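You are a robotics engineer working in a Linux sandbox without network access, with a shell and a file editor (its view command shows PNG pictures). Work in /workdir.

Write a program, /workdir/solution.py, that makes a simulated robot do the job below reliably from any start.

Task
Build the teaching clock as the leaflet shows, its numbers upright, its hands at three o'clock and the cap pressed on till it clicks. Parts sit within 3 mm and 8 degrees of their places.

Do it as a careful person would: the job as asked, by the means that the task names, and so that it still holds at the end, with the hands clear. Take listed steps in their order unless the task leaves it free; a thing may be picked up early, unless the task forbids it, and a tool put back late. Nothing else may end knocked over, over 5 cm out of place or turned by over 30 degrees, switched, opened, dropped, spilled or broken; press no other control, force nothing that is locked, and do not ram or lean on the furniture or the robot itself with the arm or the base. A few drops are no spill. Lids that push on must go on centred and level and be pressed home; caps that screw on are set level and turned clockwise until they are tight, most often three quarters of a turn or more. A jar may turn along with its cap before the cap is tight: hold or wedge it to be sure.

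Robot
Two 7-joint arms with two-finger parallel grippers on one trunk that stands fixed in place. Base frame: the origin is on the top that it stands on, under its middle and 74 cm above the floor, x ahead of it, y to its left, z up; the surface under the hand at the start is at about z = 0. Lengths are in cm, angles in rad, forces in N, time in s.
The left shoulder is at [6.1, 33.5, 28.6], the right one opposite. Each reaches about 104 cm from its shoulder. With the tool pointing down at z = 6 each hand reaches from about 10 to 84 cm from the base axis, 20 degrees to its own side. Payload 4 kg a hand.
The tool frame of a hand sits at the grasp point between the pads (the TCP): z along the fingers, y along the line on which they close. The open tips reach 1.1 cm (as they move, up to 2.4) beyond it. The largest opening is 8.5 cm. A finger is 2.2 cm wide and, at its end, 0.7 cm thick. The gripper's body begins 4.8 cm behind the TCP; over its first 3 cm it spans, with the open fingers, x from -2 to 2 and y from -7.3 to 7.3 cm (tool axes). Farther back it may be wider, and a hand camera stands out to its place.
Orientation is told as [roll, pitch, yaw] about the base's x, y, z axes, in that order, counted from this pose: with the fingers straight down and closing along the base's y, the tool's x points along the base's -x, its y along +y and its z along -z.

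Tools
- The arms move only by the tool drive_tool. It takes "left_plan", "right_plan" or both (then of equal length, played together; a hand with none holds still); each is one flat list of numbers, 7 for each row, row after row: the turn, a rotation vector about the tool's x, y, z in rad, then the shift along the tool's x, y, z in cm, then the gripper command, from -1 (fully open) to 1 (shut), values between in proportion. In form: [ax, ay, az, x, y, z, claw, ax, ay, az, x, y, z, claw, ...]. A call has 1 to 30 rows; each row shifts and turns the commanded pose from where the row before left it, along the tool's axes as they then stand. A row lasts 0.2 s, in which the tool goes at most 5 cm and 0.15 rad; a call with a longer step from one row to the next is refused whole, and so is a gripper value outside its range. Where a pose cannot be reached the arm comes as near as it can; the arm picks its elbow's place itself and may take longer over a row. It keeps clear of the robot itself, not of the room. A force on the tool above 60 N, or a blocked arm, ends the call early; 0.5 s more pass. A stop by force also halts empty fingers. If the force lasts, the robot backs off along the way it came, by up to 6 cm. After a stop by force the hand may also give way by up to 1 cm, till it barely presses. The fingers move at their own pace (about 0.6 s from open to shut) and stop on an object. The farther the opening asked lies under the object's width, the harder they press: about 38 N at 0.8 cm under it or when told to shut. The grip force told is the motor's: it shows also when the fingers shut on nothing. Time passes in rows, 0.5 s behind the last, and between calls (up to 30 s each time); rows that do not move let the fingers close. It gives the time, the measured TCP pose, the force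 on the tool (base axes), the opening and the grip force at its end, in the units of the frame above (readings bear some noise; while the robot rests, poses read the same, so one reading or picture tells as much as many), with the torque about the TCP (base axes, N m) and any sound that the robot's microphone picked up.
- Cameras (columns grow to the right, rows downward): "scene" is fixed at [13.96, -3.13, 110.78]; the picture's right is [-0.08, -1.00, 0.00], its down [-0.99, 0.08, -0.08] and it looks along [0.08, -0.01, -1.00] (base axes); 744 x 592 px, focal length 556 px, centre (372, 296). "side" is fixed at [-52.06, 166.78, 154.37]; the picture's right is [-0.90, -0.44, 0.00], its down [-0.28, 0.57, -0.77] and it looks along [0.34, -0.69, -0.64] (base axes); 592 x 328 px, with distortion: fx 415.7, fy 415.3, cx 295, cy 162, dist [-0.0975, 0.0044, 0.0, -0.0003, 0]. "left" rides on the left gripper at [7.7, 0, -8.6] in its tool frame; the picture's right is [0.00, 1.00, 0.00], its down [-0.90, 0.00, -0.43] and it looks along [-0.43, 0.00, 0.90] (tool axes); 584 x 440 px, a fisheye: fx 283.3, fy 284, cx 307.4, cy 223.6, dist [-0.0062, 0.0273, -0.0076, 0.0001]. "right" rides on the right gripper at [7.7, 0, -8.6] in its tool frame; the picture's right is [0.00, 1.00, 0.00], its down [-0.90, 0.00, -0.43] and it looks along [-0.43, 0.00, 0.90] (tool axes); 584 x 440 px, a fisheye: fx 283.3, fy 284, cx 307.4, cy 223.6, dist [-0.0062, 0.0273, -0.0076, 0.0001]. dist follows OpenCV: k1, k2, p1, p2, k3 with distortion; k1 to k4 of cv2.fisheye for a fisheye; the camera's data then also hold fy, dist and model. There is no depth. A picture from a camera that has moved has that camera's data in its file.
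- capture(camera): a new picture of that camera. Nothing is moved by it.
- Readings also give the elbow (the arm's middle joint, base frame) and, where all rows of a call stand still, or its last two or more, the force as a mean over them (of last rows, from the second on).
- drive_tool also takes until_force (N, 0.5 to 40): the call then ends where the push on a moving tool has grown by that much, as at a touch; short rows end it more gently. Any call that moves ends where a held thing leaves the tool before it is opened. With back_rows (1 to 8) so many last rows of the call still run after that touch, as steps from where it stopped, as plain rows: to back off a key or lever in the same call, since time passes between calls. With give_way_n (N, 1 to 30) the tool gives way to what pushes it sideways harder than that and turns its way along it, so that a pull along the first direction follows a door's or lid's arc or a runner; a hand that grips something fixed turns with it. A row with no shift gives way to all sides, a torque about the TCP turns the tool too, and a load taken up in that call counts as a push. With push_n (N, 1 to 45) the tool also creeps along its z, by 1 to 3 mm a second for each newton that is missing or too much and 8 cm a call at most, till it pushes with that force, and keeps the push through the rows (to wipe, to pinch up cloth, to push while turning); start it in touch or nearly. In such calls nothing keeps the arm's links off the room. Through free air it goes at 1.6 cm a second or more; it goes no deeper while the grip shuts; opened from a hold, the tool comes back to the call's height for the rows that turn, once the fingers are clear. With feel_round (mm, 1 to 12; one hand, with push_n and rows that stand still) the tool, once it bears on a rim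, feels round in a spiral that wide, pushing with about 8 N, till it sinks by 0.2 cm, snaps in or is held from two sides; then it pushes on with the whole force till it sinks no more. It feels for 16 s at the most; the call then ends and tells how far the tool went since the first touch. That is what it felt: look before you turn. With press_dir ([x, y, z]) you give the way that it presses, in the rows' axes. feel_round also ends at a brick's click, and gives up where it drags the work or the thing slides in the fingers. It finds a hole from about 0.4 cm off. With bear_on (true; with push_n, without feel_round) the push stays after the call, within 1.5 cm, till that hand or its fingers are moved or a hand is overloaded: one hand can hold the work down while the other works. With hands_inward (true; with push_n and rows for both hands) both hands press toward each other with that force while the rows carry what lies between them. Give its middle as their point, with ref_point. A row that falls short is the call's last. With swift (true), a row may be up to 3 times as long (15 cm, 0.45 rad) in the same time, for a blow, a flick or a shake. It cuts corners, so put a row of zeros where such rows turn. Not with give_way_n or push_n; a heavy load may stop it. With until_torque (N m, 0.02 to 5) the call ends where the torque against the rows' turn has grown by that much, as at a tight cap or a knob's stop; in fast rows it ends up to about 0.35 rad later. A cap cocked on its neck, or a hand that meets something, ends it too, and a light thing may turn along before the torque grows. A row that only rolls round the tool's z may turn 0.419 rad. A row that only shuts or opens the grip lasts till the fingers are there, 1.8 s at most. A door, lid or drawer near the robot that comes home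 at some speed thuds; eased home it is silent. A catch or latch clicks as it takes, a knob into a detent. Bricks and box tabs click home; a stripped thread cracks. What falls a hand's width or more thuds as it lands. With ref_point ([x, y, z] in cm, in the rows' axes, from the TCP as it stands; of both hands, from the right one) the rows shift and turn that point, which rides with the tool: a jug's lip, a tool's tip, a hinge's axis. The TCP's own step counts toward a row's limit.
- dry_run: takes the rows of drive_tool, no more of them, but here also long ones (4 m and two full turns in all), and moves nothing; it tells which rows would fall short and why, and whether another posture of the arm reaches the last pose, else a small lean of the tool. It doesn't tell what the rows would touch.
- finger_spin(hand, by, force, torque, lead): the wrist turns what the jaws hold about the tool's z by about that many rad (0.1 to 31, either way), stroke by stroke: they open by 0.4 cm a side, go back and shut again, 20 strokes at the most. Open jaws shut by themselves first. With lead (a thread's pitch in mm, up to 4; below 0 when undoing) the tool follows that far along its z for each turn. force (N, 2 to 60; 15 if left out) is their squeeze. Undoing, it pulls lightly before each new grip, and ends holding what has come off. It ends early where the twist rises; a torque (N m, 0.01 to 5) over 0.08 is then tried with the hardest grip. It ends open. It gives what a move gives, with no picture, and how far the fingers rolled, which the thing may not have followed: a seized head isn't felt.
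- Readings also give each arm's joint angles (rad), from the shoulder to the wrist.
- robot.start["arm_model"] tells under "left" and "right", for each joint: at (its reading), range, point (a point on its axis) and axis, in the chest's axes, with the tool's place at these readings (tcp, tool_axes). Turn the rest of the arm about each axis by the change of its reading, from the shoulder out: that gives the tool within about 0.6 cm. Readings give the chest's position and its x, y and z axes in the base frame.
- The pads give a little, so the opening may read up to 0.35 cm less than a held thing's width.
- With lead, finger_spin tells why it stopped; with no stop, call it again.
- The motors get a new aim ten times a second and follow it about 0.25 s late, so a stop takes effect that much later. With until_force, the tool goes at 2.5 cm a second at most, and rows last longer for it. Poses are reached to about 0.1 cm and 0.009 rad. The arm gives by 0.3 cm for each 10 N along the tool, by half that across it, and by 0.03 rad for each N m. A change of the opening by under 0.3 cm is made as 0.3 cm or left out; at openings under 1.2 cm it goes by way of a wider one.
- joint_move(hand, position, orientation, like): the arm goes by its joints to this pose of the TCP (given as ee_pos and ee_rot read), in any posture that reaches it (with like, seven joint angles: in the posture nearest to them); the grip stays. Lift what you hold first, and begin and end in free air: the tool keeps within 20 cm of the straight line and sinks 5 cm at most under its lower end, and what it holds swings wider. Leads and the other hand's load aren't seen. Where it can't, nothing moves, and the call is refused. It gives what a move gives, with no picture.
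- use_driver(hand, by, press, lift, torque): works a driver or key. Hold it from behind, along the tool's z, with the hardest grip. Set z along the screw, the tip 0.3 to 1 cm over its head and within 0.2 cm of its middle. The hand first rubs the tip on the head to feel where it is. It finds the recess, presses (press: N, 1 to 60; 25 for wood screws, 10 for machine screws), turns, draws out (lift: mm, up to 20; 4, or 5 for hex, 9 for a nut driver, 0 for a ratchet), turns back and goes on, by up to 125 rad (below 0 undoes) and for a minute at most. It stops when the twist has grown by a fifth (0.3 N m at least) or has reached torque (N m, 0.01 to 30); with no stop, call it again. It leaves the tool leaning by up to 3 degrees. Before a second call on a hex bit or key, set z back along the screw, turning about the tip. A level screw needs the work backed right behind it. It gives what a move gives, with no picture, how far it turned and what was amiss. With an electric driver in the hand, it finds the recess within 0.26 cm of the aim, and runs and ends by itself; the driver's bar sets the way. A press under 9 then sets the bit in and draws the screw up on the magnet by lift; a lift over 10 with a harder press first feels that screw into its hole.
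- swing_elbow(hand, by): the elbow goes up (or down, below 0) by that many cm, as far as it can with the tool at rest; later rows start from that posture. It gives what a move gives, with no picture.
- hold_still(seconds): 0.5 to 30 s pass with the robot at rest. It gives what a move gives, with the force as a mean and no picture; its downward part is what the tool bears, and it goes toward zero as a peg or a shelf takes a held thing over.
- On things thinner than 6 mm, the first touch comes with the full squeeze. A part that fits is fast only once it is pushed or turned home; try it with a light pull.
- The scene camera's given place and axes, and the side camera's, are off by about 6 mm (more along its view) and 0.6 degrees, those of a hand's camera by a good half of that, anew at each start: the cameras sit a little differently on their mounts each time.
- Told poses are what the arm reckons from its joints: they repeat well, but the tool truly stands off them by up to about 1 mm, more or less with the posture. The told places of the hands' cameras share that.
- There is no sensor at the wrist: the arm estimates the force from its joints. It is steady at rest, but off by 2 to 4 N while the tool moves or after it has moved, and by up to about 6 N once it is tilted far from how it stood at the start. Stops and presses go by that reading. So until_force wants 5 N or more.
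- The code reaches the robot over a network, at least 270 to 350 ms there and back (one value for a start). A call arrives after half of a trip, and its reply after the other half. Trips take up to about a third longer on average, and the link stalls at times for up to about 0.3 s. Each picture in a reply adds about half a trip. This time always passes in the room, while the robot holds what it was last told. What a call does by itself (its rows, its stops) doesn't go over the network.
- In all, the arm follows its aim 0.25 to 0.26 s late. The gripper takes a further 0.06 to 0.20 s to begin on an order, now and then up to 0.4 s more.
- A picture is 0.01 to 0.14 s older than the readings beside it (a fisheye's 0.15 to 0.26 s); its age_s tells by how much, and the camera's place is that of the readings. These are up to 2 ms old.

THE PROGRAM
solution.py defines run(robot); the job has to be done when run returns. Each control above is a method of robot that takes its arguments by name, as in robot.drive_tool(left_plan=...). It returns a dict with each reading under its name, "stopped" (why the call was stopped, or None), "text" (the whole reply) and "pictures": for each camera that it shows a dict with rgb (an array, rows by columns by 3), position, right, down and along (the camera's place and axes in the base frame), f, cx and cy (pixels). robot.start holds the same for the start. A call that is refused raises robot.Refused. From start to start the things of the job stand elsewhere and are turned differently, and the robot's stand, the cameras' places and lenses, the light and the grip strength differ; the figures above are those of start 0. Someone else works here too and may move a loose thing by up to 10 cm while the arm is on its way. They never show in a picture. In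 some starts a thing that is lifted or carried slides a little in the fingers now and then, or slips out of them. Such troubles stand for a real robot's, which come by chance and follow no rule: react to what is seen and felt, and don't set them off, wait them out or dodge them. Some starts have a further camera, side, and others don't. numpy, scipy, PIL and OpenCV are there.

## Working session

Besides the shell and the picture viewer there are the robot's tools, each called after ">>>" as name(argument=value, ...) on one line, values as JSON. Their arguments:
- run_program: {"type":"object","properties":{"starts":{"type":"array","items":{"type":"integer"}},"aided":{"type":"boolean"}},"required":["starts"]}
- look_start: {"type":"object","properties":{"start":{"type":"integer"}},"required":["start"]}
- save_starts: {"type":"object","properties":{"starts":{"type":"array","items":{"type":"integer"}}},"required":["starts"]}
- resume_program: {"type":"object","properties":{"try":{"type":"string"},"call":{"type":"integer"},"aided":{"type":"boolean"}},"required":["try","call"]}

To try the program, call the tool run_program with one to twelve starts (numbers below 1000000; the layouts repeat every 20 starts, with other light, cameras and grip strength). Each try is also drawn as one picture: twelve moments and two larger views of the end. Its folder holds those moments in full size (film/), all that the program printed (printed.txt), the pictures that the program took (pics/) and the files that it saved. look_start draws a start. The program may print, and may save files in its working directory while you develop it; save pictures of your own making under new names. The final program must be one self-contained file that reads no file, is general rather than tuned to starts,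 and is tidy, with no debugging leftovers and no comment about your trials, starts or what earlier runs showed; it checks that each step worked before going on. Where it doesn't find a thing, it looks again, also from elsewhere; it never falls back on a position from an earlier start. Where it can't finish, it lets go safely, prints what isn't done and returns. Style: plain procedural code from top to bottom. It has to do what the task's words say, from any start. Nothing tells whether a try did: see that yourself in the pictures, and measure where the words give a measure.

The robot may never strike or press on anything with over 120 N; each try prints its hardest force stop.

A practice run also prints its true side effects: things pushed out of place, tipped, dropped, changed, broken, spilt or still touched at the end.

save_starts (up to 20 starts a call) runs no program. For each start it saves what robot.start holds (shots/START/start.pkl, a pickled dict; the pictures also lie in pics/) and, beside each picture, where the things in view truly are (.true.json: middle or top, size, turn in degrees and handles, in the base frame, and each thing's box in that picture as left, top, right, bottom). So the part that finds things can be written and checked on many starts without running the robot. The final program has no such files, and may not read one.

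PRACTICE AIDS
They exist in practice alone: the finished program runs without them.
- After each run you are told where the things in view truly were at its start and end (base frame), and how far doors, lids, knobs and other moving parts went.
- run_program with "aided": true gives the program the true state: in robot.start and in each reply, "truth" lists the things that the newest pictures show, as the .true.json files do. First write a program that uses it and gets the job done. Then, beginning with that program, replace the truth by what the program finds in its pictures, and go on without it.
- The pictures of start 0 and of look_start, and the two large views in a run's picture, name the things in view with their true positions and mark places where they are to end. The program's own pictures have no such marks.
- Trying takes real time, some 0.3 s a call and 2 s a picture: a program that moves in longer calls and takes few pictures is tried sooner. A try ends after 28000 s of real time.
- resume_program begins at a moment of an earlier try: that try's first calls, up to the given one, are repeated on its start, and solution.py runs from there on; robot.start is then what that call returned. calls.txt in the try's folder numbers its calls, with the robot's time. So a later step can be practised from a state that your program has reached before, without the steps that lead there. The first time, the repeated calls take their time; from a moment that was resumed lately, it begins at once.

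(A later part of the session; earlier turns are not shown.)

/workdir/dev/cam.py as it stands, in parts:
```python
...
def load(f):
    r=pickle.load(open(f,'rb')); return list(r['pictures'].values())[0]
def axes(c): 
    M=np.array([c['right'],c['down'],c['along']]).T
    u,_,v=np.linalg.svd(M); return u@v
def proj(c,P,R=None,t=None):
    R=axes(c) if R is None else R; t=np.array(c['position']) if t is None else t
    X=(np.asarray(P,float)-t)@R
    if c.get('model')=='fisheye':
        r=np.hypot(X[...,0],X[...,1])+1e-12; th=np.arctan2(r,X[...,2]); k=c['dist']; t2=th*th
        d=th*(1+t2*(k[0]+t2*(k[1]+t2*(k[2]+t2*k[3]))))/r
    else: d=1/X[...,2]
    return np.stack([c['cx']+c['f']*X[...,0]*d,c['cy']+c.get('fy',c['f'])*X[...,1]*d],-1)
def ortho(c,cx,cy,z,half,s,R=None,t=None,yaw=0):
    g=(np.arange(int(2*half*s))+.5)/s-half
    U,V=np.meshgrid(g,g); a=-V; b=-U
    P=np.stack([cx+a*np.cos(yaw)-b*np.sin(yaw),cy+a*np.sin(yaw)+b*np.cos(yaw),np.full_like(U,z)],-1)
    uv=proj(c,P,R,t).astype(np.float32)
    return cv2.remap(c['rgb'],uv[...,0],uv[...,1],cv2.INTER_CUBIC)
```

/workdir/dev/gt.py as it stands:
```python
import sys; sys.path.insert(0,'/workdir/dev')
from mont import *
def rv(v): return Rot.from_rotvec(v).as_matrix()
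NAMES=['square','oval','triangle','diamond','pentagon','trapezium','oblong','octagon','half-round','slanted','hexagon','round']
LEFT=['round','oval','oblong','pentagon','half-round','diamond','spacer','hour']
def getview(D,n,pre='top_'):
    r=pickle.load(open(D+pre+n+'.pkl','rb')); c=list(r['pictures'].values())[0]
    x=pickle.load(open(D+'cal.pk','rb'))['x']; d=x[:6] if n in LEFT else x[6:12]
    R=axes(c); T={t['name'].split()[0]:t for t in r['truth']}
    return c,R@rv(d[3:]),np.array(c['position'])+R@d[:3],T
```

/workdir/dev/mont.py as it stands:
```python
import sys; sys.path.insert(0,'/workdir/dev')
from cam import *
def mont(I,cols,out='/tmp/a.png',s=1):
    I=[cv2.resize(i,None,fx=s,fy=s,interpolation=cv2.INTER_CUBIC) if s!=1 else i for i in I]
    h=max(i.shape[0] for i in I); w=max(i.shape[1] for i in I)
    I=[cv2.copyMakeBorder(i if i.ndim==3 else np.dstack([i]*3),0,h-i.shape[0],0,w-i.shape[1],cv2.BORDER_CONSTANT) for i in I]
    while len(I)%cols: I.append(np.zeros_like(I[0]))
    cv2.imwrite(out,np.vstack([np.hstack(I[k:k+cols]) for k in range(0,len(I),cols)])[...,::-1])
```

View /tmp/a.png

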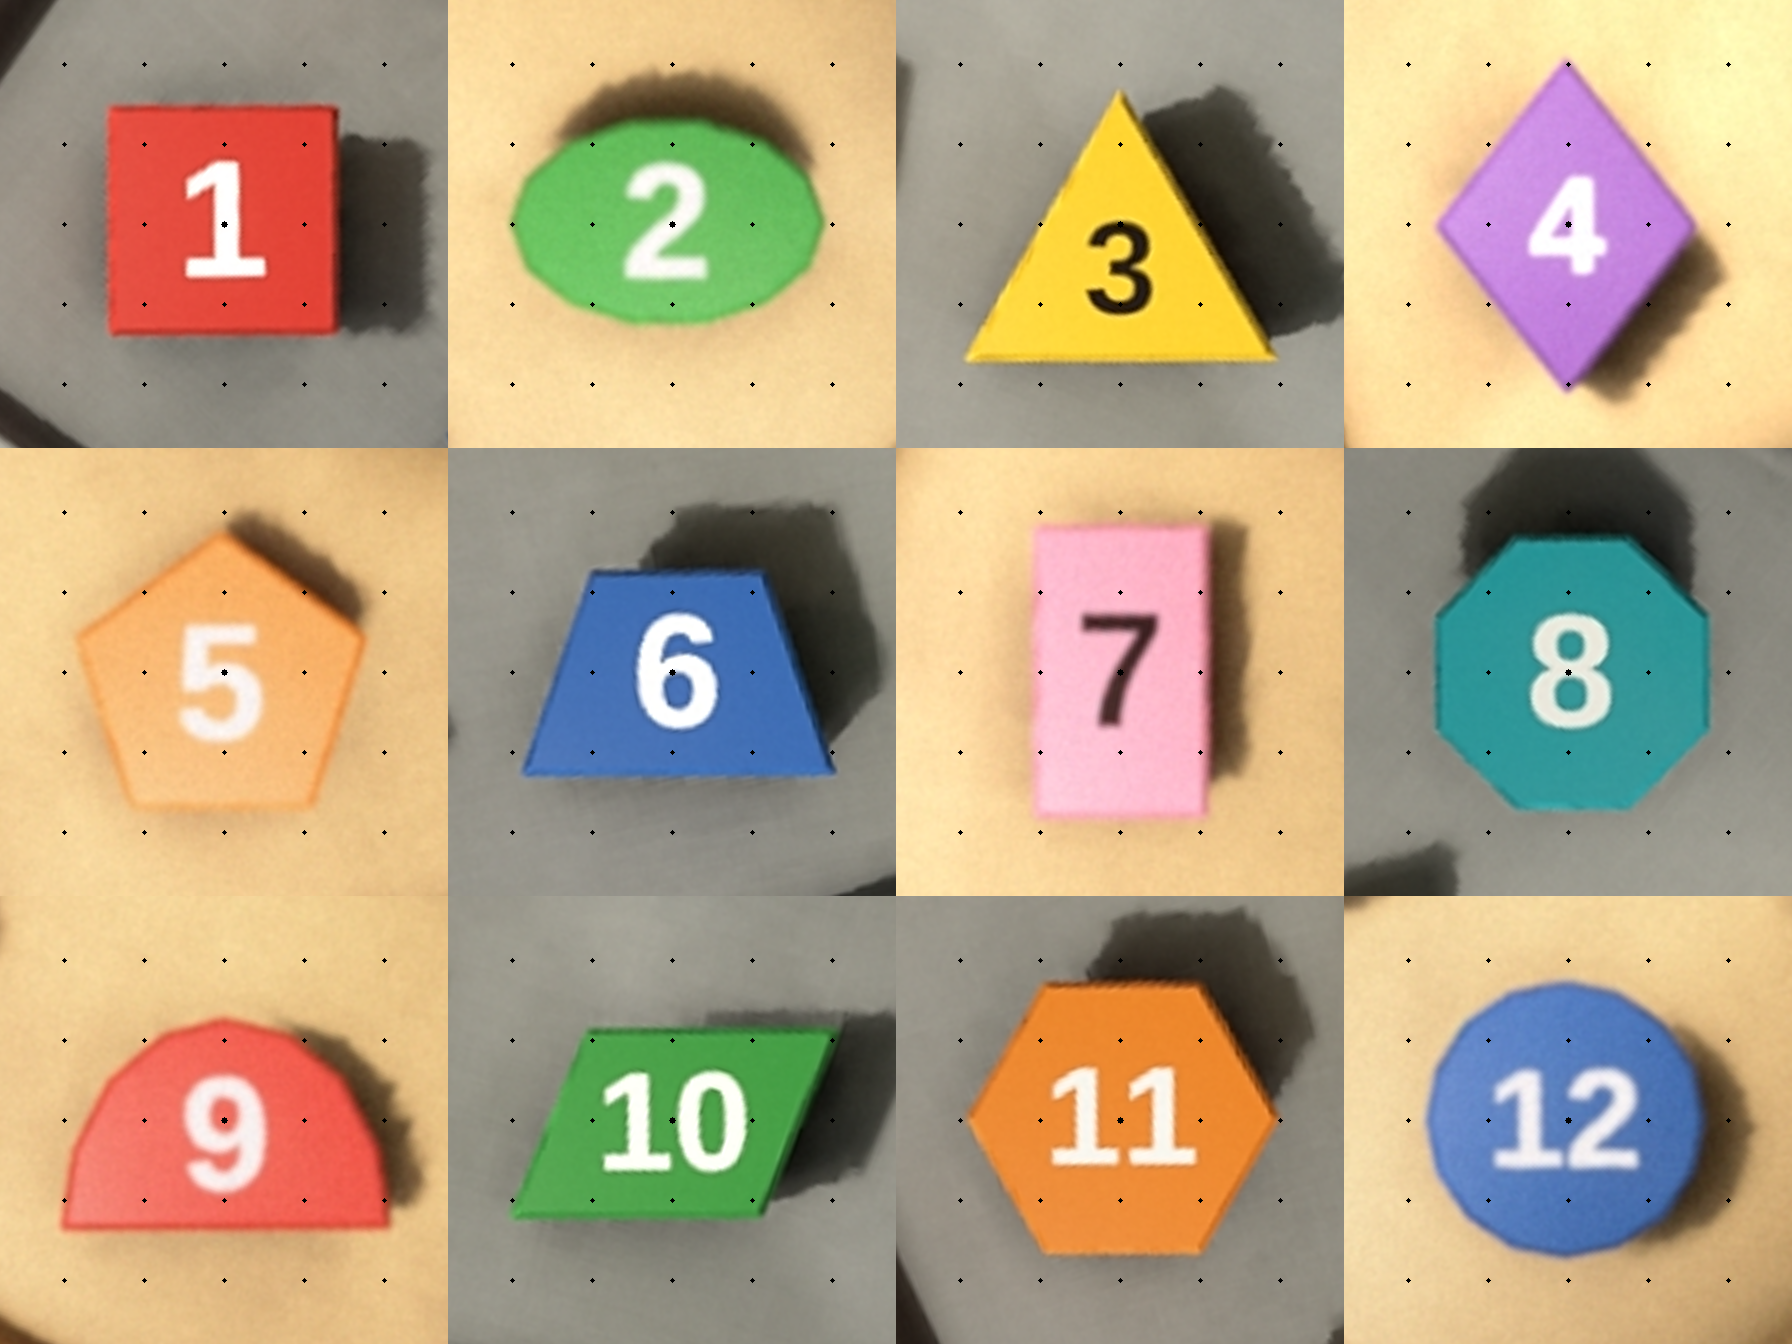

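```bash
cd /workdir; cat > dev/shapes.py <<'E'
import numpy as np
def gon(n,a,b,first,count=None):
    t=np.radians(first)+2*np.pi*np.arange(count or n)/n
    return np.stack([a*np.cos(t),b*np.sin(t)],1)
SH={1:np.array([(-1.45,-1.45),(1.45,-1.45),(1.45,1.45),(-1.45,1.45)]),2:gon(14,2,1.35,0),3:gon(3,2.3,2.3,90),4:gon(4,1.7,2.15,0),5:gon(5,1.95,1.95,90),
6:np.array([(-2,-1.3),(2,-1.3),(1.1,1.3),(-1.1,1.3)]),7:np.array([(-1.1,-1.85),(1.1,-1.85),(1.1,1.85),(-1.1,1.85)]),8:gon(8,1.88,1.88,22.5),
9:gon(16,2.1,2.7,0,9)-[0,1.2],10:np.array([(-2.1,-1.2),(1.1,-1.2),(2.1,1.2),(-1.1,1.2)]),11:gon(6,1.98,1.98,0),12:gon(16,1.75,1.75,0)}
E
cat > /tmp/a.py <<'E'
import sys; sys.path.insert(0,'/workdir/dev')
from gt import *; from shapes import *
from scipy.ndimage import gaussian_filter1d
np.set_printoptions(precision=2,suppress=True,linewidth=170)
rows=[]
for k in range(1,13):
    P=SH[k]; E=np.roll(P,-1,0)-P; N=np.stack([E[:,1],-E[:,0]],1); N/=np.linalg.norm(N,axis=1)[:,None]
    s=np.arange(-.3,.301,.005); strips=[]
    for D in ('/workdir/runs/005_start17/','/workdir/runs/005_start16/'):
        cal=pickle.load(open(D+'cal.pk','rb')); f=cal['x'][12:16]; n=f'pocket{k}'; c=load(D+n+'.pkl')
        ce=10.6*np.array([np.sin(k*np.pi/6),np.cos(k*np.pi/6)])
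        Q=ce+P[:,None,None]+E[:,None,None]*np.linspace(.2,.8,15)[:,None,None]+N[:,None,None]*s[:,None]
        W=np.stack([Q[...,1],-Q[...,0],0*Q[...,0]],-1)@rv([0,0,f[3]]).T+f[:3]
        uv=proj(c,W,*cal['cams'][n]).astype(np.float32).reshape(-1,len(s),2)
        p=cv2.remap(c['rgb'].astype(np.float32),uv[...,0],uv[...,1],cv2.INTER_CUBIC).reshape(len(P),15,len(s),3).mean(1)
        g=gaussian_filter1d(p.mean(2),3,axis=1,order=1); g[:,s<-.06]=0
        off=s[g.argmax(1)]; w=g.max(1)
        A=np.c_[N,np.ones(len(N))]; x=np.linalg.lstsq(A,off,rcond=None)[0]
        print(k,'pocket',off,'fit',x)
        n=NAMES[k-1]; c,R,t,T=getview(D,n); b=T[n]
        ce=-(P.max(0)+P.min(0))/2
        Q=ce+P[:,None,None]+E[:,None,None]*np.linspace(.2,.8,15)[:,None,None]+N[:,None,None]*s[:,None]
        W=np.stack([Q[...,0],Q[...,1],0*Q[...,0]],-1)@rv([0,0,np.radians(b['yaw'])]).T+[*b['centre'][:2],2.74]
        uv=proj(c,W,R,t).astype(np.float32).reshape(-1,len(s),2)
        p=cv2.remap(c['rgb'].astype(np.float32),uv[...,0],uv[...,1],cv2.INTER_CUBIC).reshape(len(P),15,len(s),3).mean(1)
        ch=p/p.sum(2,keepdims=True); g=np.linalg.norm(gaussian_filter1d(p-p.mean(2,keepdims=True),3,axis=1,order=1),axis=2)
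        off=s[g.argmax(1)]; x=np.linalg.lstsq(A,off,rcond=None)[0]
        if D.endswith('17/'): print('     block',off-N@x[:2],'fit',x)
I=[]
D='/workdir/runs/005_start17/'
for n,z in (('hour',1.4),('minute',1.4)):
    c,R,t,T=getview(D,n); b=T[n]
    im=ortho(c,*b['centre'][:2],z,6.5,70,R,t,yaw=np.radians(b['yaw']+(180 if n=='hour' else 180)))
    for g in range(-6,7):
        for h in range(-2,3): cv2.circle(im,(455+70*g,455+70*h),2 if g or h else 3,(0,0,0),-1)
    I.append(im[280:630])
J=[]
for n,z in (('spacer',1.2),('cap',2.2)):
    c,R,t,T=getview(D,n); ce=T[n]['centre'][:2] if n in T else [41.3,-13.3]
    im=ortho(c,*ce,z,2.5,70,R,t)
    for g in range(-2,3):
        for h in range(-2,3): cv2.circle(im,(175+70*g,175+70*h),2 if g or h else 3,(0,0,255),-1)
    J.append(im)
I.append(np.hstack(J))
mont(I,1)
E
python3 /tmp/a.py
```

```text
1 pocket [0.04 0.05 0.05 0.05] fit [0.   0.01 0.04]
     block [-0.   -0.02 -0.   -0.02] fit [-0.02  0.05 -0.01]
1 pocket [0.05 0.05 0.05 0.15] fit [-0.05  0.    0.07]
2 pocket [0.04 0.02 0.01 0.01 0.   0.02 0.04 0.14 0.13 0.11 0.04 0.03 0.04 0.05] fit [-0.03 -0.03  0.05]
     block [-0.04 -0.02 -0.03 -0.03 -0.03 -0.05 -0.03 -0.02 -0.02 -0.04 -0.04 -0.03 -0.03 -0.03] fit [-0.05  0.02 -0.03]
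2 pocket [ 0.04  0.03  0.01 -0.01  0.01  0.02  0.04  0.16  0.02  0.03  0.03  0.03  0.05  0.05] fit [-0.01 -0.02  0.03]
3 pocket [0.03 0.08 0.05] fit [ 0.01 -0.03  0.05]
     block [-0.02 -0.02 -0.02] fit [-0.02 -0.01 -0.02]
3 pocket [0.04 0.08 0.05] fit [ 0.01 -0.03  0.06]
4 pocket [0.02 0.02 0.03 0.06] fit [ 0.01 -0.02  0.03]
     block [-0.02  0.   -0.02  0.  ] fit [-0.01 -0.04 -0.01]
4 pocket [0.03 0.03 0.16 0.05] fit [-0.03 -0.06  0.07]
5 pocket [0.07 0.07 0.04 0.06 0.02] fit [-0.02 -0.    0.05]
     block [0.01 0.02 0.02 0.01 0.02] fit [-0.03  0.03  0.02]
5 pocket [0.05 0.04 0.04 0.05 0.04] fit [-0.    0.    0.04]
6 pocket [0.08 0.05 0.06 0.12] fit [-0.04 -0.01  0.08]
     block [-0.02 -0.02 -0.02 -0.02] fit [ 0.07 -0.02 -0.02]
6 pocket [0.07 0.05 0.04 0.16] fit [-0.06 -0.    0.08]
7 pocket [0.03 0.04 0.04 0.14] fit [-0.05  0.01  0.06]
     block [0.   0.01 0.   0.01] fit [0.02 0.01 0.01]
7 pocket [0.05 0.07 0.04 0.17] fit [-0.05 -0.01  0.08]
8 pocket [-0.01  0.02  0.03  0.16  0.04  0.03  0.01  0.03] fit [-0.05 -0.01  0.04]
     block [-0.02 -0.05 -0.01 -0.02 -0.03 -0.04 -0.03 -0.02] fit [ 0.05 -0.03 -0.03]
8 pocket [ 0.02  0.02  0.03  0.17 -0.01  0.03  0.05  0.04] fit [-0.02 -0.    0.04]
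9 pocket [0.03 0.03 0.02 0.03 0.03 0.04 0.18 0.06 0.08] fit [-0.04 -0.02  0.06]
     block [-0.01 -0.    0.   -0.02 -0.01 -0.   -0.   -0.   -0.01] fit [ 0.02 -0.04 -0.01]
9 pocket [0.03 0.03 0.03 0.03 0.04 0.04 0.05 0.18 0.07] fit [-0.04 -0.03  0.06]
10 pocket [ 0.07 -0.01  0.02  0.16] fit [-0.1  -0.02  0.06]
     block [-0.   -0.03 -0.   -0.03] fit [ 0.   -0.04 -0.01]
10 pocket [0.07 0.05 0.03 0.17] fit [-0.07 -0.02  0.08]
11 pocket [0.03 0.03 0.17 0.01 0.04 0.03] fit [-0.03  0.02  0.05]
     block [-0.01 -0.02 -0.01 -0.01 -0.01 -0.01] fit [ 0.03  0.02 -0.01]
11 pocket [0.04 0.02 0.04 0.17 0.07 0.05] fit [-0.03 -0.04  0.06]
12 pocket [ 0.05  0.05  0.05  0.04  0.04  0.05  0.15  0.03 -0.01  0.02  0.03  0.04  0.05  0.06  0.06  0.06] fit [0.01 0.01 0.05]
     block [ 0.   -0.   -0.02 -0.01 -0.01 -0.   -0.    0.    0.   -0.   -0.01 -0.01 -0.02 -0.01  0.    0.01] fit [-0.04  0.01 -0.  ]
12 pocket [0.06 0.05 0.05 0.05 0.05 0.05 0.05 0.05 0.18 0.18 0.04 0.06 0.06 0.06 0.07 0.07] fit [-0.02 -0.02  0.07]
```

View /tmp/a.png

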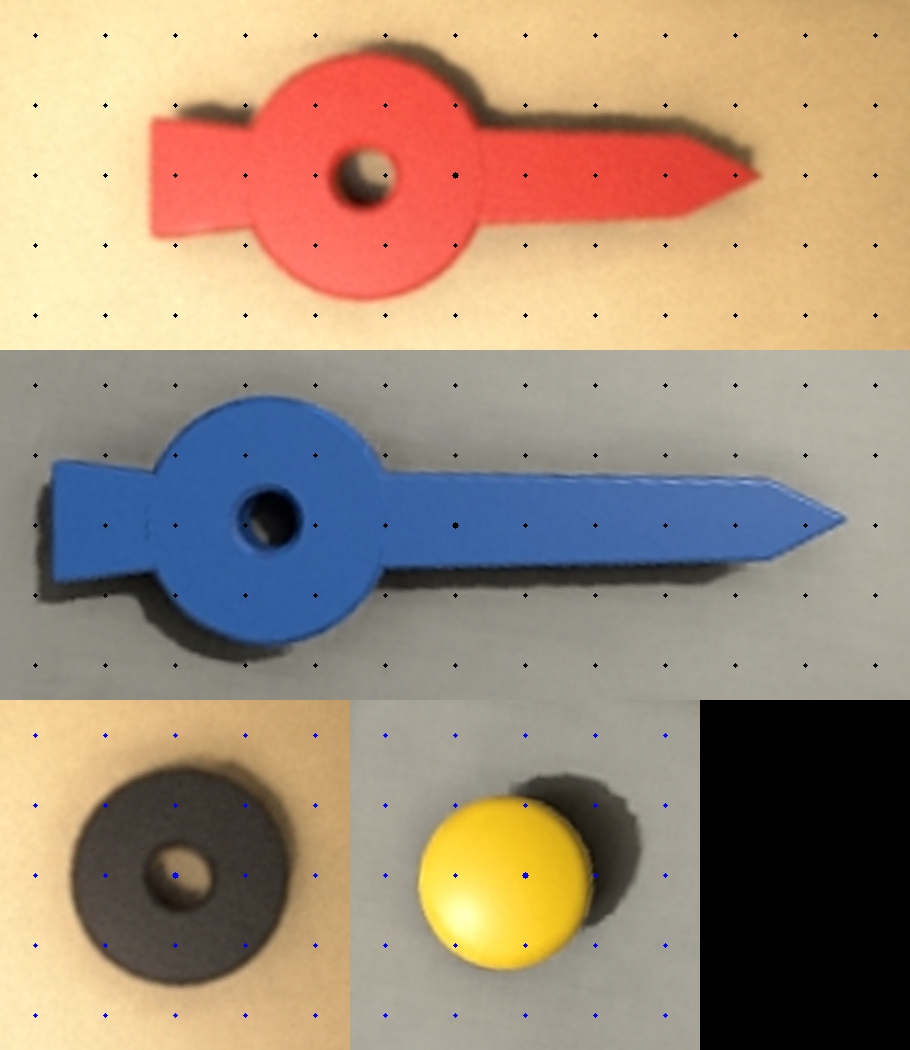

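```bash
cd /workdir
cat > /tmp/a.py <<'E'
import sys; sys.path.insert(0,'/workdir/dev')
from gt import *; from shapes import *
D='/workdir/runs/005_start17/'
def show(c,R,t,ce,curves,half=70,s=4):
    u=proj(c,ce,R,t); M=np.array([[-s,0,half*s+s*u[0]],[0,-s,half*s+s*u[1]]])
    im=cv2.warpAffine(c['rgb'],M,(2*half*s,2*half*s),flags=cv2.INTER_CUBIC)
    for C in curves:
        for p in proj(c,C,R,t)@M[:,:2].T+M[:,2]: cv2.circle(im,(int(round(p[0])),int(round(p[1]))),1,(0,255,255),-1)
    return im
def ci(x,y,z,r): return np.c_[gon(40,r,r,0)+[x,y],np.full(40,z)]
I=[]
cal=pickle.load(open(D+'cal.pk','rb')); f=cal['x'][12:16]
c=load(D+'pinside.pkl'); I.append(show(c,*cal['cams']['pinside'],f[:3]+[0,0,2],[ci(*f[:2],2,.4),ci(*f[:2],5.55,.4),ci(*f[:2],5.8,.25)]))
c,R,t,T=getview(D,'cap','side_'); I.append(show(c,R,t,[41.2,-13,1.4],[ci(41.2,-13,.4,1.2),ci(41.2,-13,2.0,1.2),ci(41.2,-13,2.4,.6)]))
def hand(L,z,b):
    P=np.array([(-1.65,.72),(-3.1,.85),(-3.1,-.85),(-1.65,-.72),(1.65,-.7),(L-1.2,-.58),(L,0),(L-1.2,.58),(1.65,.7)])
    Q=np.vstack([np.linspace(P[i],P[i+1],12) for i in (0,1,2,4,5,6,7)]); 
    Rz=rv([0,0,np.radians(b['yaw']+90)]); o=np.array([*b['centre'][:2],0])-Rz@[(L-3.1)/2,0,0]
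    return [np.c_[Q,np.full(len(Q),z)]@Rz.T+o,ci(*o[:2],1.4,1.78),ci(*o[:2],.4,1.78)[10:31],ci(*o[:2],1.4,.48)],o
c,R,t,T=getview(D,'minute','side_'); C,o=hand(8.4,1.4,T['minute']); I.append(show(c,R,t,o+[0,1,1],C))
c,R,t,T=getview(D,'hour','side_'); C,o=hand(5.8,1.4,T['hour']); I.append(show(c,R,t,o+[0,-1,1],C))
D5='/workdir/runs/005_start16/'; cal=pickle.load(open(D5+'cal.pk','rb')); f=cal['x'][12:16]
c=load(D5+'pinside.pkl')
for k in (3,):
    ce=10.6*np.array([np.sin(k*np.pi/6),np.cos(k*np.pi/6)]); P=SH[k]*1.04+ce; Q=np.vstack([np.linspace(P[i],P[(i+1)%len(P)],12) for i in range(len(P))])
    W=np.c_[Q[:,1],-Q[:,0],0*Q[:,0]]+f[:3]
    I.append(show(c,*cal['cams']['pinside'],W.mean(0),[W,W-[0,0,1.0]],35,8))
c=load(D5+'face_left5.pkl')
for k in (1,):
    ce=10.6*np.array([np.sin(k*np.pi/6),np.cos(k*np.pi/6)]); P=SH[k]*1.04+ce; Q=np.vstack([np.linspace(P[i],P[(i+1)%len(P)],12) for i in range(len(P))])
    W=np.c_[Q[:,1],-Q[:,0],0*Q[:,0]]+f[:3]
    I.append(show(c,*cal['cams']['face_left5'],W.mean(0),[W,W-[0,0,1.0]],35,8))
mont(I,3)
def ray(c,u,v):
    if c.get('model')=='fisheye':
        K=np.array([[c['f'],0,c['cx']],[0,c['fy'],c['cy']],[0,0,1]]); x=cv2.fisheye.undistortPoints(np.array([[[u,v]]],float),K,np.array(c['dist']))[0,0]
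    else: x=[(u-c['cx'])/c['f'],(v-c['cy'])/c['f']]
    d=axes(c)@[x[0],x[1],1]; return np.array(c['position']),d/np.linalg.norm(d)
def tri(L):
    A=sum(np.eye(3)-np.outer(d,d) for o,d in L); return np.linalg.solve(A,sum((np.eye(3)-np.outer(d,d))@o for o,d in L))
E='/workdir/runs/003_start5/'
a,b=load(E+'leafB2.pkl'),load(E+'leafB0.pkl')
def px(x,y,ox): return 583-(x-ox)/1.6,439-(y-704)/1.6
for n,p,q in (('top left',(305,806),(993,850)),('bottom left',(318,1303),(1012,1253)),('bottom right',(853,1243),(1588,1290)),('top right',(882,876),(1622,832))):
    print(n,tri([ray(a,*px(*p,0)),ray(b,*px(*q,934))])-[26.8,7,0])
E
python3 /tmp/a.py
```

```text
top left [31.28083601 20.82228413 26.67570204]
bottom left [16.31916253 20.52479495  0.77156146]
bottom right [ 16.4079948  -21.17058615   0.47426912]
top right [ 30.66853801 -21.98257366  26.22787594]
```

View /tmp/a.png

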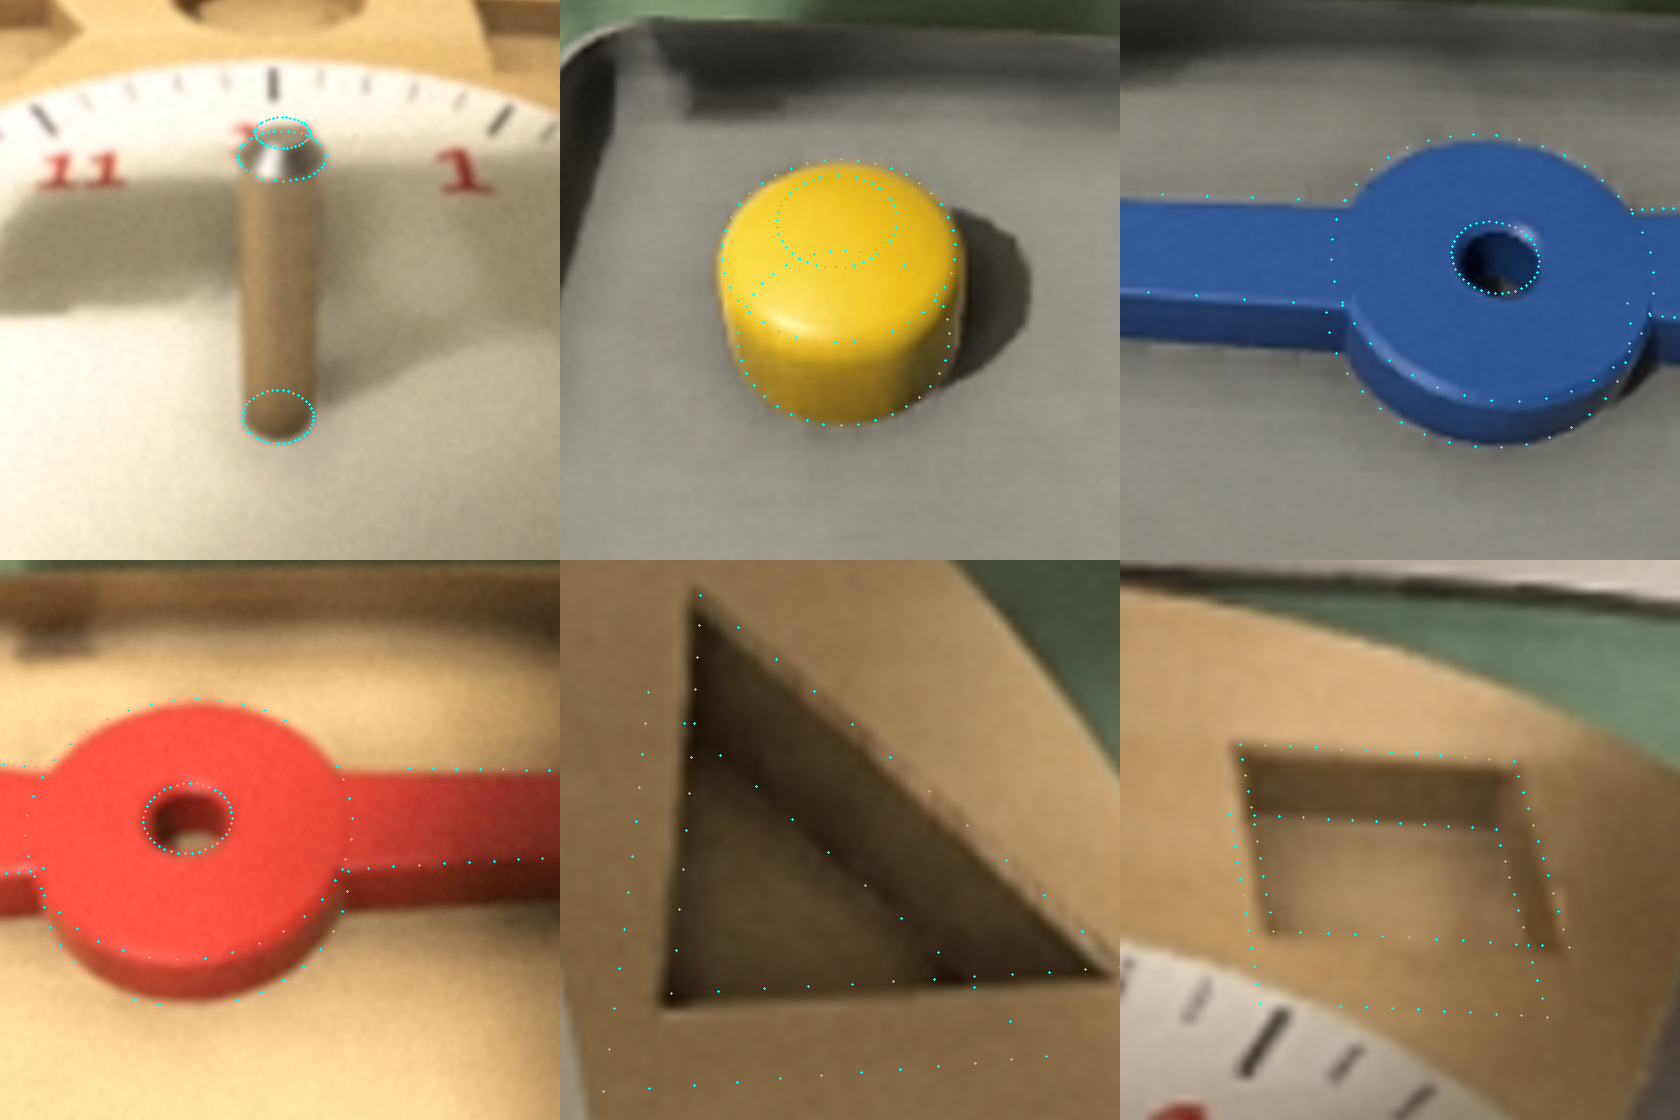

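```bash
cd /workdir
cat > /tmp/a.py <<'E'
import sys,json; sys.path.insert(0,'/workdir/dev')
from gt import *; from shapes import *
np.set_printoptions(precision=2,suppress=True,linewidth=170)
st={}
for i in range(20):
  s=pickle.load(open(f'/workdir/shots/{i}/start.pkl','rb'))
  for cam in ('scene','left','right'):
    im=s['pictures'][cam]['rgb']; hsv=cv2.cvtColor(im.astype(np.float32)/255,cv2.COLOR_RGB2HSV)
    for t in json.load(open(f'/workdir/shots/{i}/pics/000_{cam}.true.json'))['things']:
        l,tp,r,b=t['box']; n=t['name'].split()[0]
        if l<2 or tp<2 or r>im.shape[1]-3 or b>im.shape[0]-3 or (cam!='scene' and (l<60 or r>520)): continue
        if n=='teaching':
            w=(r-l); cx,cy=(l+r)//2,(tp+b)//2; a=np.linspace(0,6.28,60)
            if cam=='scene':
                st.setdefault('dial',[]).append(np.median(hsv[(cy+.13*w*np.sin(a)).astype(int),(cx+.13*w*np.cos(a)).astype(int)],0))
                st.setdefault('wood',[]).append(np.median(hsv[(cy+.465*w*np.sin(a)).astype(int),(cx+.465*w*np.cos(a)).astype(int)],0))
            continue
        w,h=(r-l),(b-tp); p=hsv[tp+h//4:b-h//4+1,l+w//4:r-w//4+1].reshape(-1,3)
        p=p[p[:,2]<=np.percentile(p[:,2],40)] if n=='spacer' else p[p[:,2]>=np.percentile(p[:,2],50)] if n in('oblong','triangle') else p[p[:,1]>=np.percentile(p[:,1],55)]
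        if n in('square','half-round','hour','oblong'): p[:,0]=(p[:,0]+180)%360-180
        st.setdefault(n,[]).append(np.median(p,0))
for n,v in st.items():
    v=np.array(v); print('%-11s'%n,len(v),'H',np.percentile(v[:,0],[3,15,50,85,97]).round(),'S',np.percentile(v[:,1],[3,15,50,85,97]),'V',np.percentile(v[:,2],[3,50,97]))
E
python3 /tmp/a.py
cat > dev/glyph.py <<'E'
import sys; sys.path.insert(0,'/workdir/dev')
from gt import *; from shapes import *
from scipy.ndimage import gaussian_filter1d
SH[2]=gon(14,2,1.32,0); SH[8]=gon(8,1.87,1.87,22.5)
def inkimage(c,R,t,o,yaw,k,S=100):
    im=ortho(c,*o,2.8,1.3,S,R,t,yaw=yaw+np.pi/2).astype(np.float32)
    dark=k in (3,7); ch=im[...,0] if dark else im[...,{1:1,2:0,4:1,5:2,6:0,8:0,9:1,10:0,11:2,12:0}[k]]
    ch=-ch if dark else ch
    core=ch[70:190,90:170] if k<10 else ch[70:190,40:220]
    lo,hi=np.percentile(core,12),np.percentile(core,90)
    return (ch-lo)/(hi-lo)
out={}
for k in range(1,13):
    P=SH[k]; E=np.roll(P,-1,0)-P; N=np.stack([E[:,1],-E[:,0]],1); N/=np.linalg.norm(N,axis=1)[:,None]; s=np.arange(-.2,.201,.005); ims=[]
    for D in ('/workdir/runs/005_start17/','/workdir/runs/005_start16/'):
        n=NAMES[k-1]; c,R,t,T=getview(D,n); b=T[n]; yaw=np.radians(b['yaw']); o=np.array([*b['centre'][:2],2.72])-rv([0,0,yaw])@np.r_[(P.max(0)+P.min(0))/2,0]
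        for it in range(3):
            fr=np.linspace(.15,.85,8); B=P[:,None]+E[:,None]*fr[:,None]; Q=B[:,:,None]+N[:,None,None]*s[:,None]
            W=np.stack([Q[...,0],Q[...,1],0*Q[...,0]],-1)@rv([0,0,yaw]).T+o
            uv=proj(c,W,R,t).astype(np.float32).reshape(-1,len(s),2)
            p=cv2.remap(cv2.GaussianBlur(c['rgb'].astype(np.float32),(0,0),.7),uv[...,0],uv[...,1],cv2.INTER_CUBIC)
            g=np.linalg.norm(gaussian_filter1d(p-p.mean(2,keepdims=True),3,axis=1,order=1),axis=2); off=s[g.argmax(1)]
            NN=np.repeat(N,8,0); BB=B.reshape(-1,2); A=np.c_[NN,NN[:,1]*BB[:,0]-NN[:,0]*BB[:,1],np.ones(len(NN))]
            w=np.ones(len(A))
            for j in range(5):
                x=np.linalg.lstsq(np.vstack([A*w[:,None],[0,0,1.5,0]]),np.r_[off*w,0],rcond=None)[0]; w=1/np.sqrt(1+((A@x-off)/.02)**2)
            o=o+rv([0,0,yaw])@[x[0],x[1],0]
            if k!=12: yaw+=x[2]
        ims.append(inkimage(c,R,t,o[:2],yaw,k))
    sh=cv2.phaseCorrelate(ims[0].clip(0,1)[40:220,30:230].astype(np.float64),ims[1].clip(0,1)[40:220,30:230].astype(np.float64))[0]
    out[k]=np.mean(ims,0)
    print(k,np.round(sh,1),end='; ')
pickle.dump(out,open('/workdir/dev/ink.pk','wb'))
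I=[]
for k,m in out.items():
    mask=np.zeros(m.shape,np.uint8); cv2.fillPoly(mask,[np.round(SH[k]*.88*[100,-100]+129.5).astype(np.int32)],1)
    cs,_=cv2.findContours(((cv2.GaussianBlur(m,(0,0),1.5)>.53)&(mask>0)).astype(np.uint8),cv2.RETR_LIST,cv2.CHAIN_APPROX_NONE)
    im=cv2.resize(np.dstack([(m.clip(0,1)*255).astype(np.uint8)]*3),None,fx=1.5,fy=1.5)
    for c in cs:
        if cv2.contourArea(c)>100:
            a=cv2.approxPolyDP(c,1.8,True); cv2.polylines(im,[(a*1.5).astype(np.int32)],True,(255,0,0)); print(k,len(a),cv2.boundingRect(c),end='| ')
    I.append(im)
mont(I,4)
E
python3 dev/glyph.py
```

```text
1 [-1.7  2.1]; 2 [-1.2  2.1]; 3 [0.  0.1]; 4 [-0.3 -0.3]; 5 [-0.9  0.7]; 6 [-0.7 -2. ]; 7 [2.  3.3]; 8 [1.1 0.1]; 9 [ 0.3 -0. ]; 10 [-0.   0.1]; 11 [0.  0.3]; 12 [ 0.1 -3.5]; 1 20 (85, 57, 99, 144)| 2 31 (77, 57, 100, 143)| 3 36 (91, 70, 78, 114)| 4 7 (110, 106, 28, 40)| 4 18 (84, 69, 94, 120)| 5 37 (79, 58, 101, 143)| 6 10 (112, 127, 39, 48)| 6 29 (81, 55, 99, 143)| 7 18 (82, 60, 93, 138)| 8 9 (107, 133, 43, 45)| 8 10 (111, 75, 36, 40)| 8 23 (79, 56, 99, 142)| 9 10 (109, 80, 40, 49)| 9 30 (80, 57, 99, 142)| 10 11 (162, 86, 34, 83)| 10 19 (45, 67, 83, 121)| 10 16 (137, 66, 84, 124)| 11 20 (138, 68, 83, 120)| 11 20 (43, 67, 82, 121)| 12 19 (43, 69, 83, 121)| 12 27 (135, 68, 84, 121)| Traceback (most recent call last):
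  File "/tmp/a.py", line 10, in <module>
    l,tp,r,b=t['box']; n=t['name'].split()[0]
             ~^^^^^^^
KeyError: 'box'
```

View /tmp/a.png

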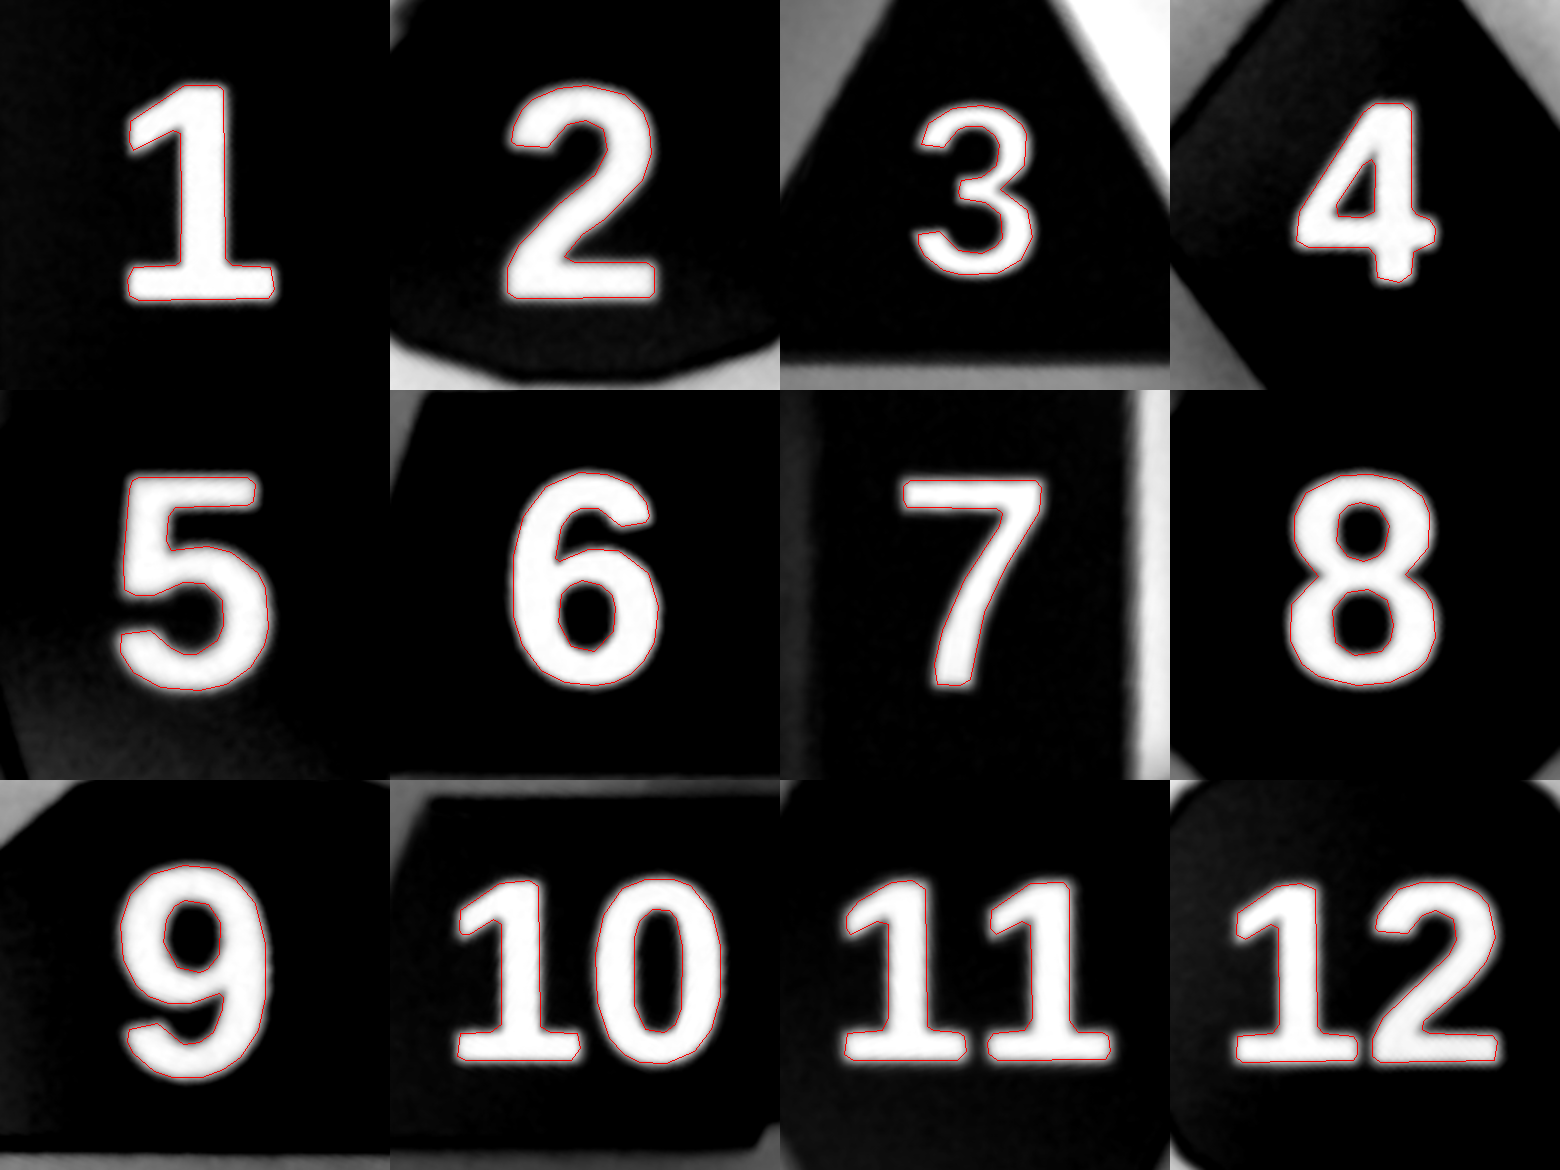

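```bash
cd /workdir; sed -i "s/        l,tp,r,b=t\['box'\]; n=/        if 'box' not in t: continue\n        l,tp,r,b=t['box']; n=/" /tmp/a.py; python3 /tmp/a.py
cat > dev/glyph2.py <<'E'
import pickle,cv2,numpy as np,sys
sys.path.insert(0,'/workdir/dev'); from shapes import *
out=pickle.load(open('/workdir/dev/ink.pk','rb'))
for d,k,sc,dx in (('0',10,.84,.473),('2',2,1,0),('3',3,.8,0),('5',5,1,0),('6',6,1,0),('8',8,1,0),('9',9,1,0),('4',4,.84,0),('7',7,1,0),('1',1,1,0)):
    m=cv2.resize(cv2.GaussianBlur(out[k],(0,0),1.5),None,fx=4,fy=4,interpolation=cv2.INTER_CUBIC)
    mask=np.zeros(m.shape,np.uint8); cv2.fillPoly(mask,[np.round(SH[k]*.88*[400,-400]+519.5).astype(np.int32)],1)
    if k==10: mask[:,:530]=0
    cs,_=cv2.findContours(((m>(.45 if k in(3,7) else .58))&(mask>0)).astype(np.uint8),cv2.RETR_LIST,cv2.CHAIN_APPROX_NONE)
    cs=sorted([c for c in cs if cv2.contourArea(c)>1500],key=cv2.contourArea,reverse=True)
    L=[]
    for c in cs:
        a=cv2.approxPolyDP(c,8.5*sc,True)[:,0]; p=((a-519.5)/4*[1,-1]-[dx*100,0])/sc; L.append(p)
    full=((cs[0][:,0]-519.5)/4*[1,-1]-[dx*100,0])/sc
    dy=(full[:,1].max()+full[:,1].min())/2-{'2':1.3,'5':-.3}.get(d,.5)
    print(d,full.min(0).round(),full.max(0).round(),[round(cv2.contourArea(p.astype(np.float32),True)) for p in L])
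    print('   ',' / '.join(' '.join('%d,%d'%(round(x),round(y-dy)) for x,y in p) for p in L))
E
python3 dev/glyph2.py
```

```text
dial        20 H [33. 36. 38. 51. 57.] S [0.04 0.07 0.12 0.17 0.23] V [0.57 0.85 1.  ]
wood        20 H [34. 34. 36. 38. 40.] S [0.36 0.37 0.42 0.46 0.5 ] V [0.66 0.79 0.95]
oblong      33 H [-58. -42. -26. -16. -11.] S [0.12 0.14 0.27 0.33 0.37] V [0.91 1.   1.  ]
oval        35 H [ 95. 105. 116. 122. 125.] S [0.31 0.4  0.48 0.5  0.57] V [0.33 0.67 0.9 ]
round       36 H [218. 219. 219. 222. 224.] S [0.24 0.3  0.52 0.6  0.63] V [0.63 0.79 0.99]
pentagon    29 H [22. 23. 26. 29. 31.] S [0.56 0.61 0.69 0.75 0.81] V [0.49 0.78 1.  ]
half-round  27 H [ 4.  6.  8. 10. 11.] S [0.33 0.5  0.65 0.72 0.76] V [0.44 0.69 0.99]
diamond     27 H [269. 272. 278. 289. 301.] S [0.21 0.24 0.41 0.45 0.47] V [0.53 0.72 0.95]
hexagon     47 H [24. 25. 26. 28. 30.] S [0.55 0.71 0.79 0.83 0.84] V [0.75 0.88 0.99]
triangle    38 H [43. 45. 46. 48. 53.] S [0.64 0.75 0.79 0.82 0.84] V [0.77 0.86 1.  ]
octagon     31 H [180. 183. 185. 188. 189.] S [0.71 0.72 0.75 0.77 0.78] V [0.49 0.59 0.74]
square      35 H [2. 2. 3. 4. 5.] S [0.66 0.72 0.74 0.77 0.79] V [0.67 0.77 0.92]
trapezium   27 H [216. 217. 218. 219. 219.] S [0.62 0.63 0.68 0.7  0.72] V [0.51 0.62 0.74]
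slanted     27 H [115. 118. 122. 126. 129.] S [0.49 0.52 0.54 0.56 0.57] V [0.43 0.51 0.62]
hour        36 H [3. 3. 4. 5. 6.] S [0.43 0.6  0.69 0.73 0.76] V [0.78 0.9  0.99]
spacer      39 H [18. 24. 30. 37. 40.] S [0.06 0.08 0.13 0.21 0.25] V [0.21 0.29 0.43]
minute      43 H [216. 217. 218. 219. 219.] S [0.62 0.66 0.69 0.71 0.73] V [0.5  0.6  0.74]
0 [-48. -71.] [52. 76.] [11931, -3170]
    -2,74 -26,66 -39,51 -46,25 -47,-12 -44,-34 -31,-59 -15,-70 7,-73 28,-66 43,-48 51,-19 52,17 47,42 38,59 22,71 / 0,50 16,44 22,15 19,-32 15,-43 4,-48 -9,-44 -17,-24 -15,32 -11,44
2 [-52. -70.] [47. 72.] [7345]
    -32,64 -40,58 -47,45 -46,33 -25,32 -12,46 1,49 13,43 15,29 8,14 -44,-35 -51,-49 -51,-65 -42,-69 43,-68 47,-53 43,-47 -6,-45 -13,-42 -6,-31 15,-14 39,12 44,28 40,52 28,65 8,71 -12,71
3 [-49. -68.] [50. 75.] [6670]
    -6,72 -21,69 -35,61 -46,40 -41,35 -25,35 -14,49 -5,53 5,52 15,47 20,36 17,21 8,14 -11,10 -14,-4 -11,-8 8,-11 16,-16 23,-27 22,-39 14,-48 2,-51 -15,-47 -28,-33 -46,-34 -49,-40 -41,-56 -28,-66 -11,-71 13,-71 36,-62 48,-44 49,-27 45,-15 24,2 42,19 45,42 40,56 29,66 15,71
5 [-50. -70.] [49. 72.] [7860]
    -38,70 -42,66 -46,-5 -40,-8 -28,-8 -7,0 6,-1 17,-9 20,-27 15,-40 2,-48 -12,-46 -31,-32 -48,-35 -50,-39 -48,-48 -36,-62 -21,-70 10,-71 23,-67 37,-57 46,-42 49,-26 46,-2 40,8 22,21 9,24 -16,21 -18,43 -12,50 35,51 39,55 40,66 30,70
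6 [-48. -67.] [49. 74.] [9641, -1345]
    -4,71 -27,61 -39,44 -47,15 -48,-20 -42,-41 -29,-59 -13,-68 5,-70 26,-65 39,-54 46,-41 49,-17 41,6 25,18 3,20 -17,12 -19,14 -15,36 -5,46 9,48 25,36 38,38 43,42 40,54 28,65 13,70 / -2,-1 11,-3 17,-9 20,-17 19,-36 5,-48 -10,-43 -17,-28 -16,-10
8 [-50. -67.] [48. 73.] [10949, -1373, -1022]
    2,71 -19,69 -33,62 -42,52 -47,38 -43,20 -30,3 -48,-16 -48,-43 -34,-62 -8,-70 16,-68 30,-63 41,-53 47,-36 44,-14 28,3 40,18 44,29 40,52 26,66 / -11,-8 3,-6 16,-14 19,-36 11,-47 -10,-49 -20,-41 -22,-21 / -8,51 7,50 16,40 15,23 4,14 -10,15 -18,24 -18,42
9 [-49. -69.] [49. 72.] [9695, -1418]
    3,71 -18,69 -31,63 -43,50 -49,32 -45,4 -32,-14 -15,-21 -3,-20 16,-14 19,-16 13,-39 1,-48 -12,-46 -24,-34 -44,-39 -43,-48 -33,-61 -10,-70 9,-68 30,-56 42,-38 48,-12 47,18 39,48 22,66 / -7,48 9,46 18,32 19,19 11,4 0,0 -11,3 -20,20 -18,38
4 [-55. -69.] [56. 72.] [8838, -910]
    9,71 1,66 -50,-12 -55,-31 -53,-39 -48,-42 3,-43 9,-49 11,-67 27,-70 36,-66 39,-45 53,-41 56,-29 52,-21 41,-17 38,-11 36,68 30,71 / 6,28 9,21 8,-15 -2,-19 -21,-18 -24,-15 0,24
7 [-48. -68.] [46. 71.] [5040]
    41,70 -42,70 -48,66 -48,54 -44,49 14,48 17,45 -7,4 -22,-30 -28,-58 -25,-68 -8,-69 -2,-65 7,-21 45,50 45,65
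1 [-44. -70.] [53. 73.] [6353]
    -9,71 -40,51 -43,44 -40,29 -15,42 -9,40 -9,-45 -14,-48 -40,-49 -44,-54 -43,-68 -35,-71 49,-70 53,-64 50,-50 26,-48 21,-43 19,68 14,72
```

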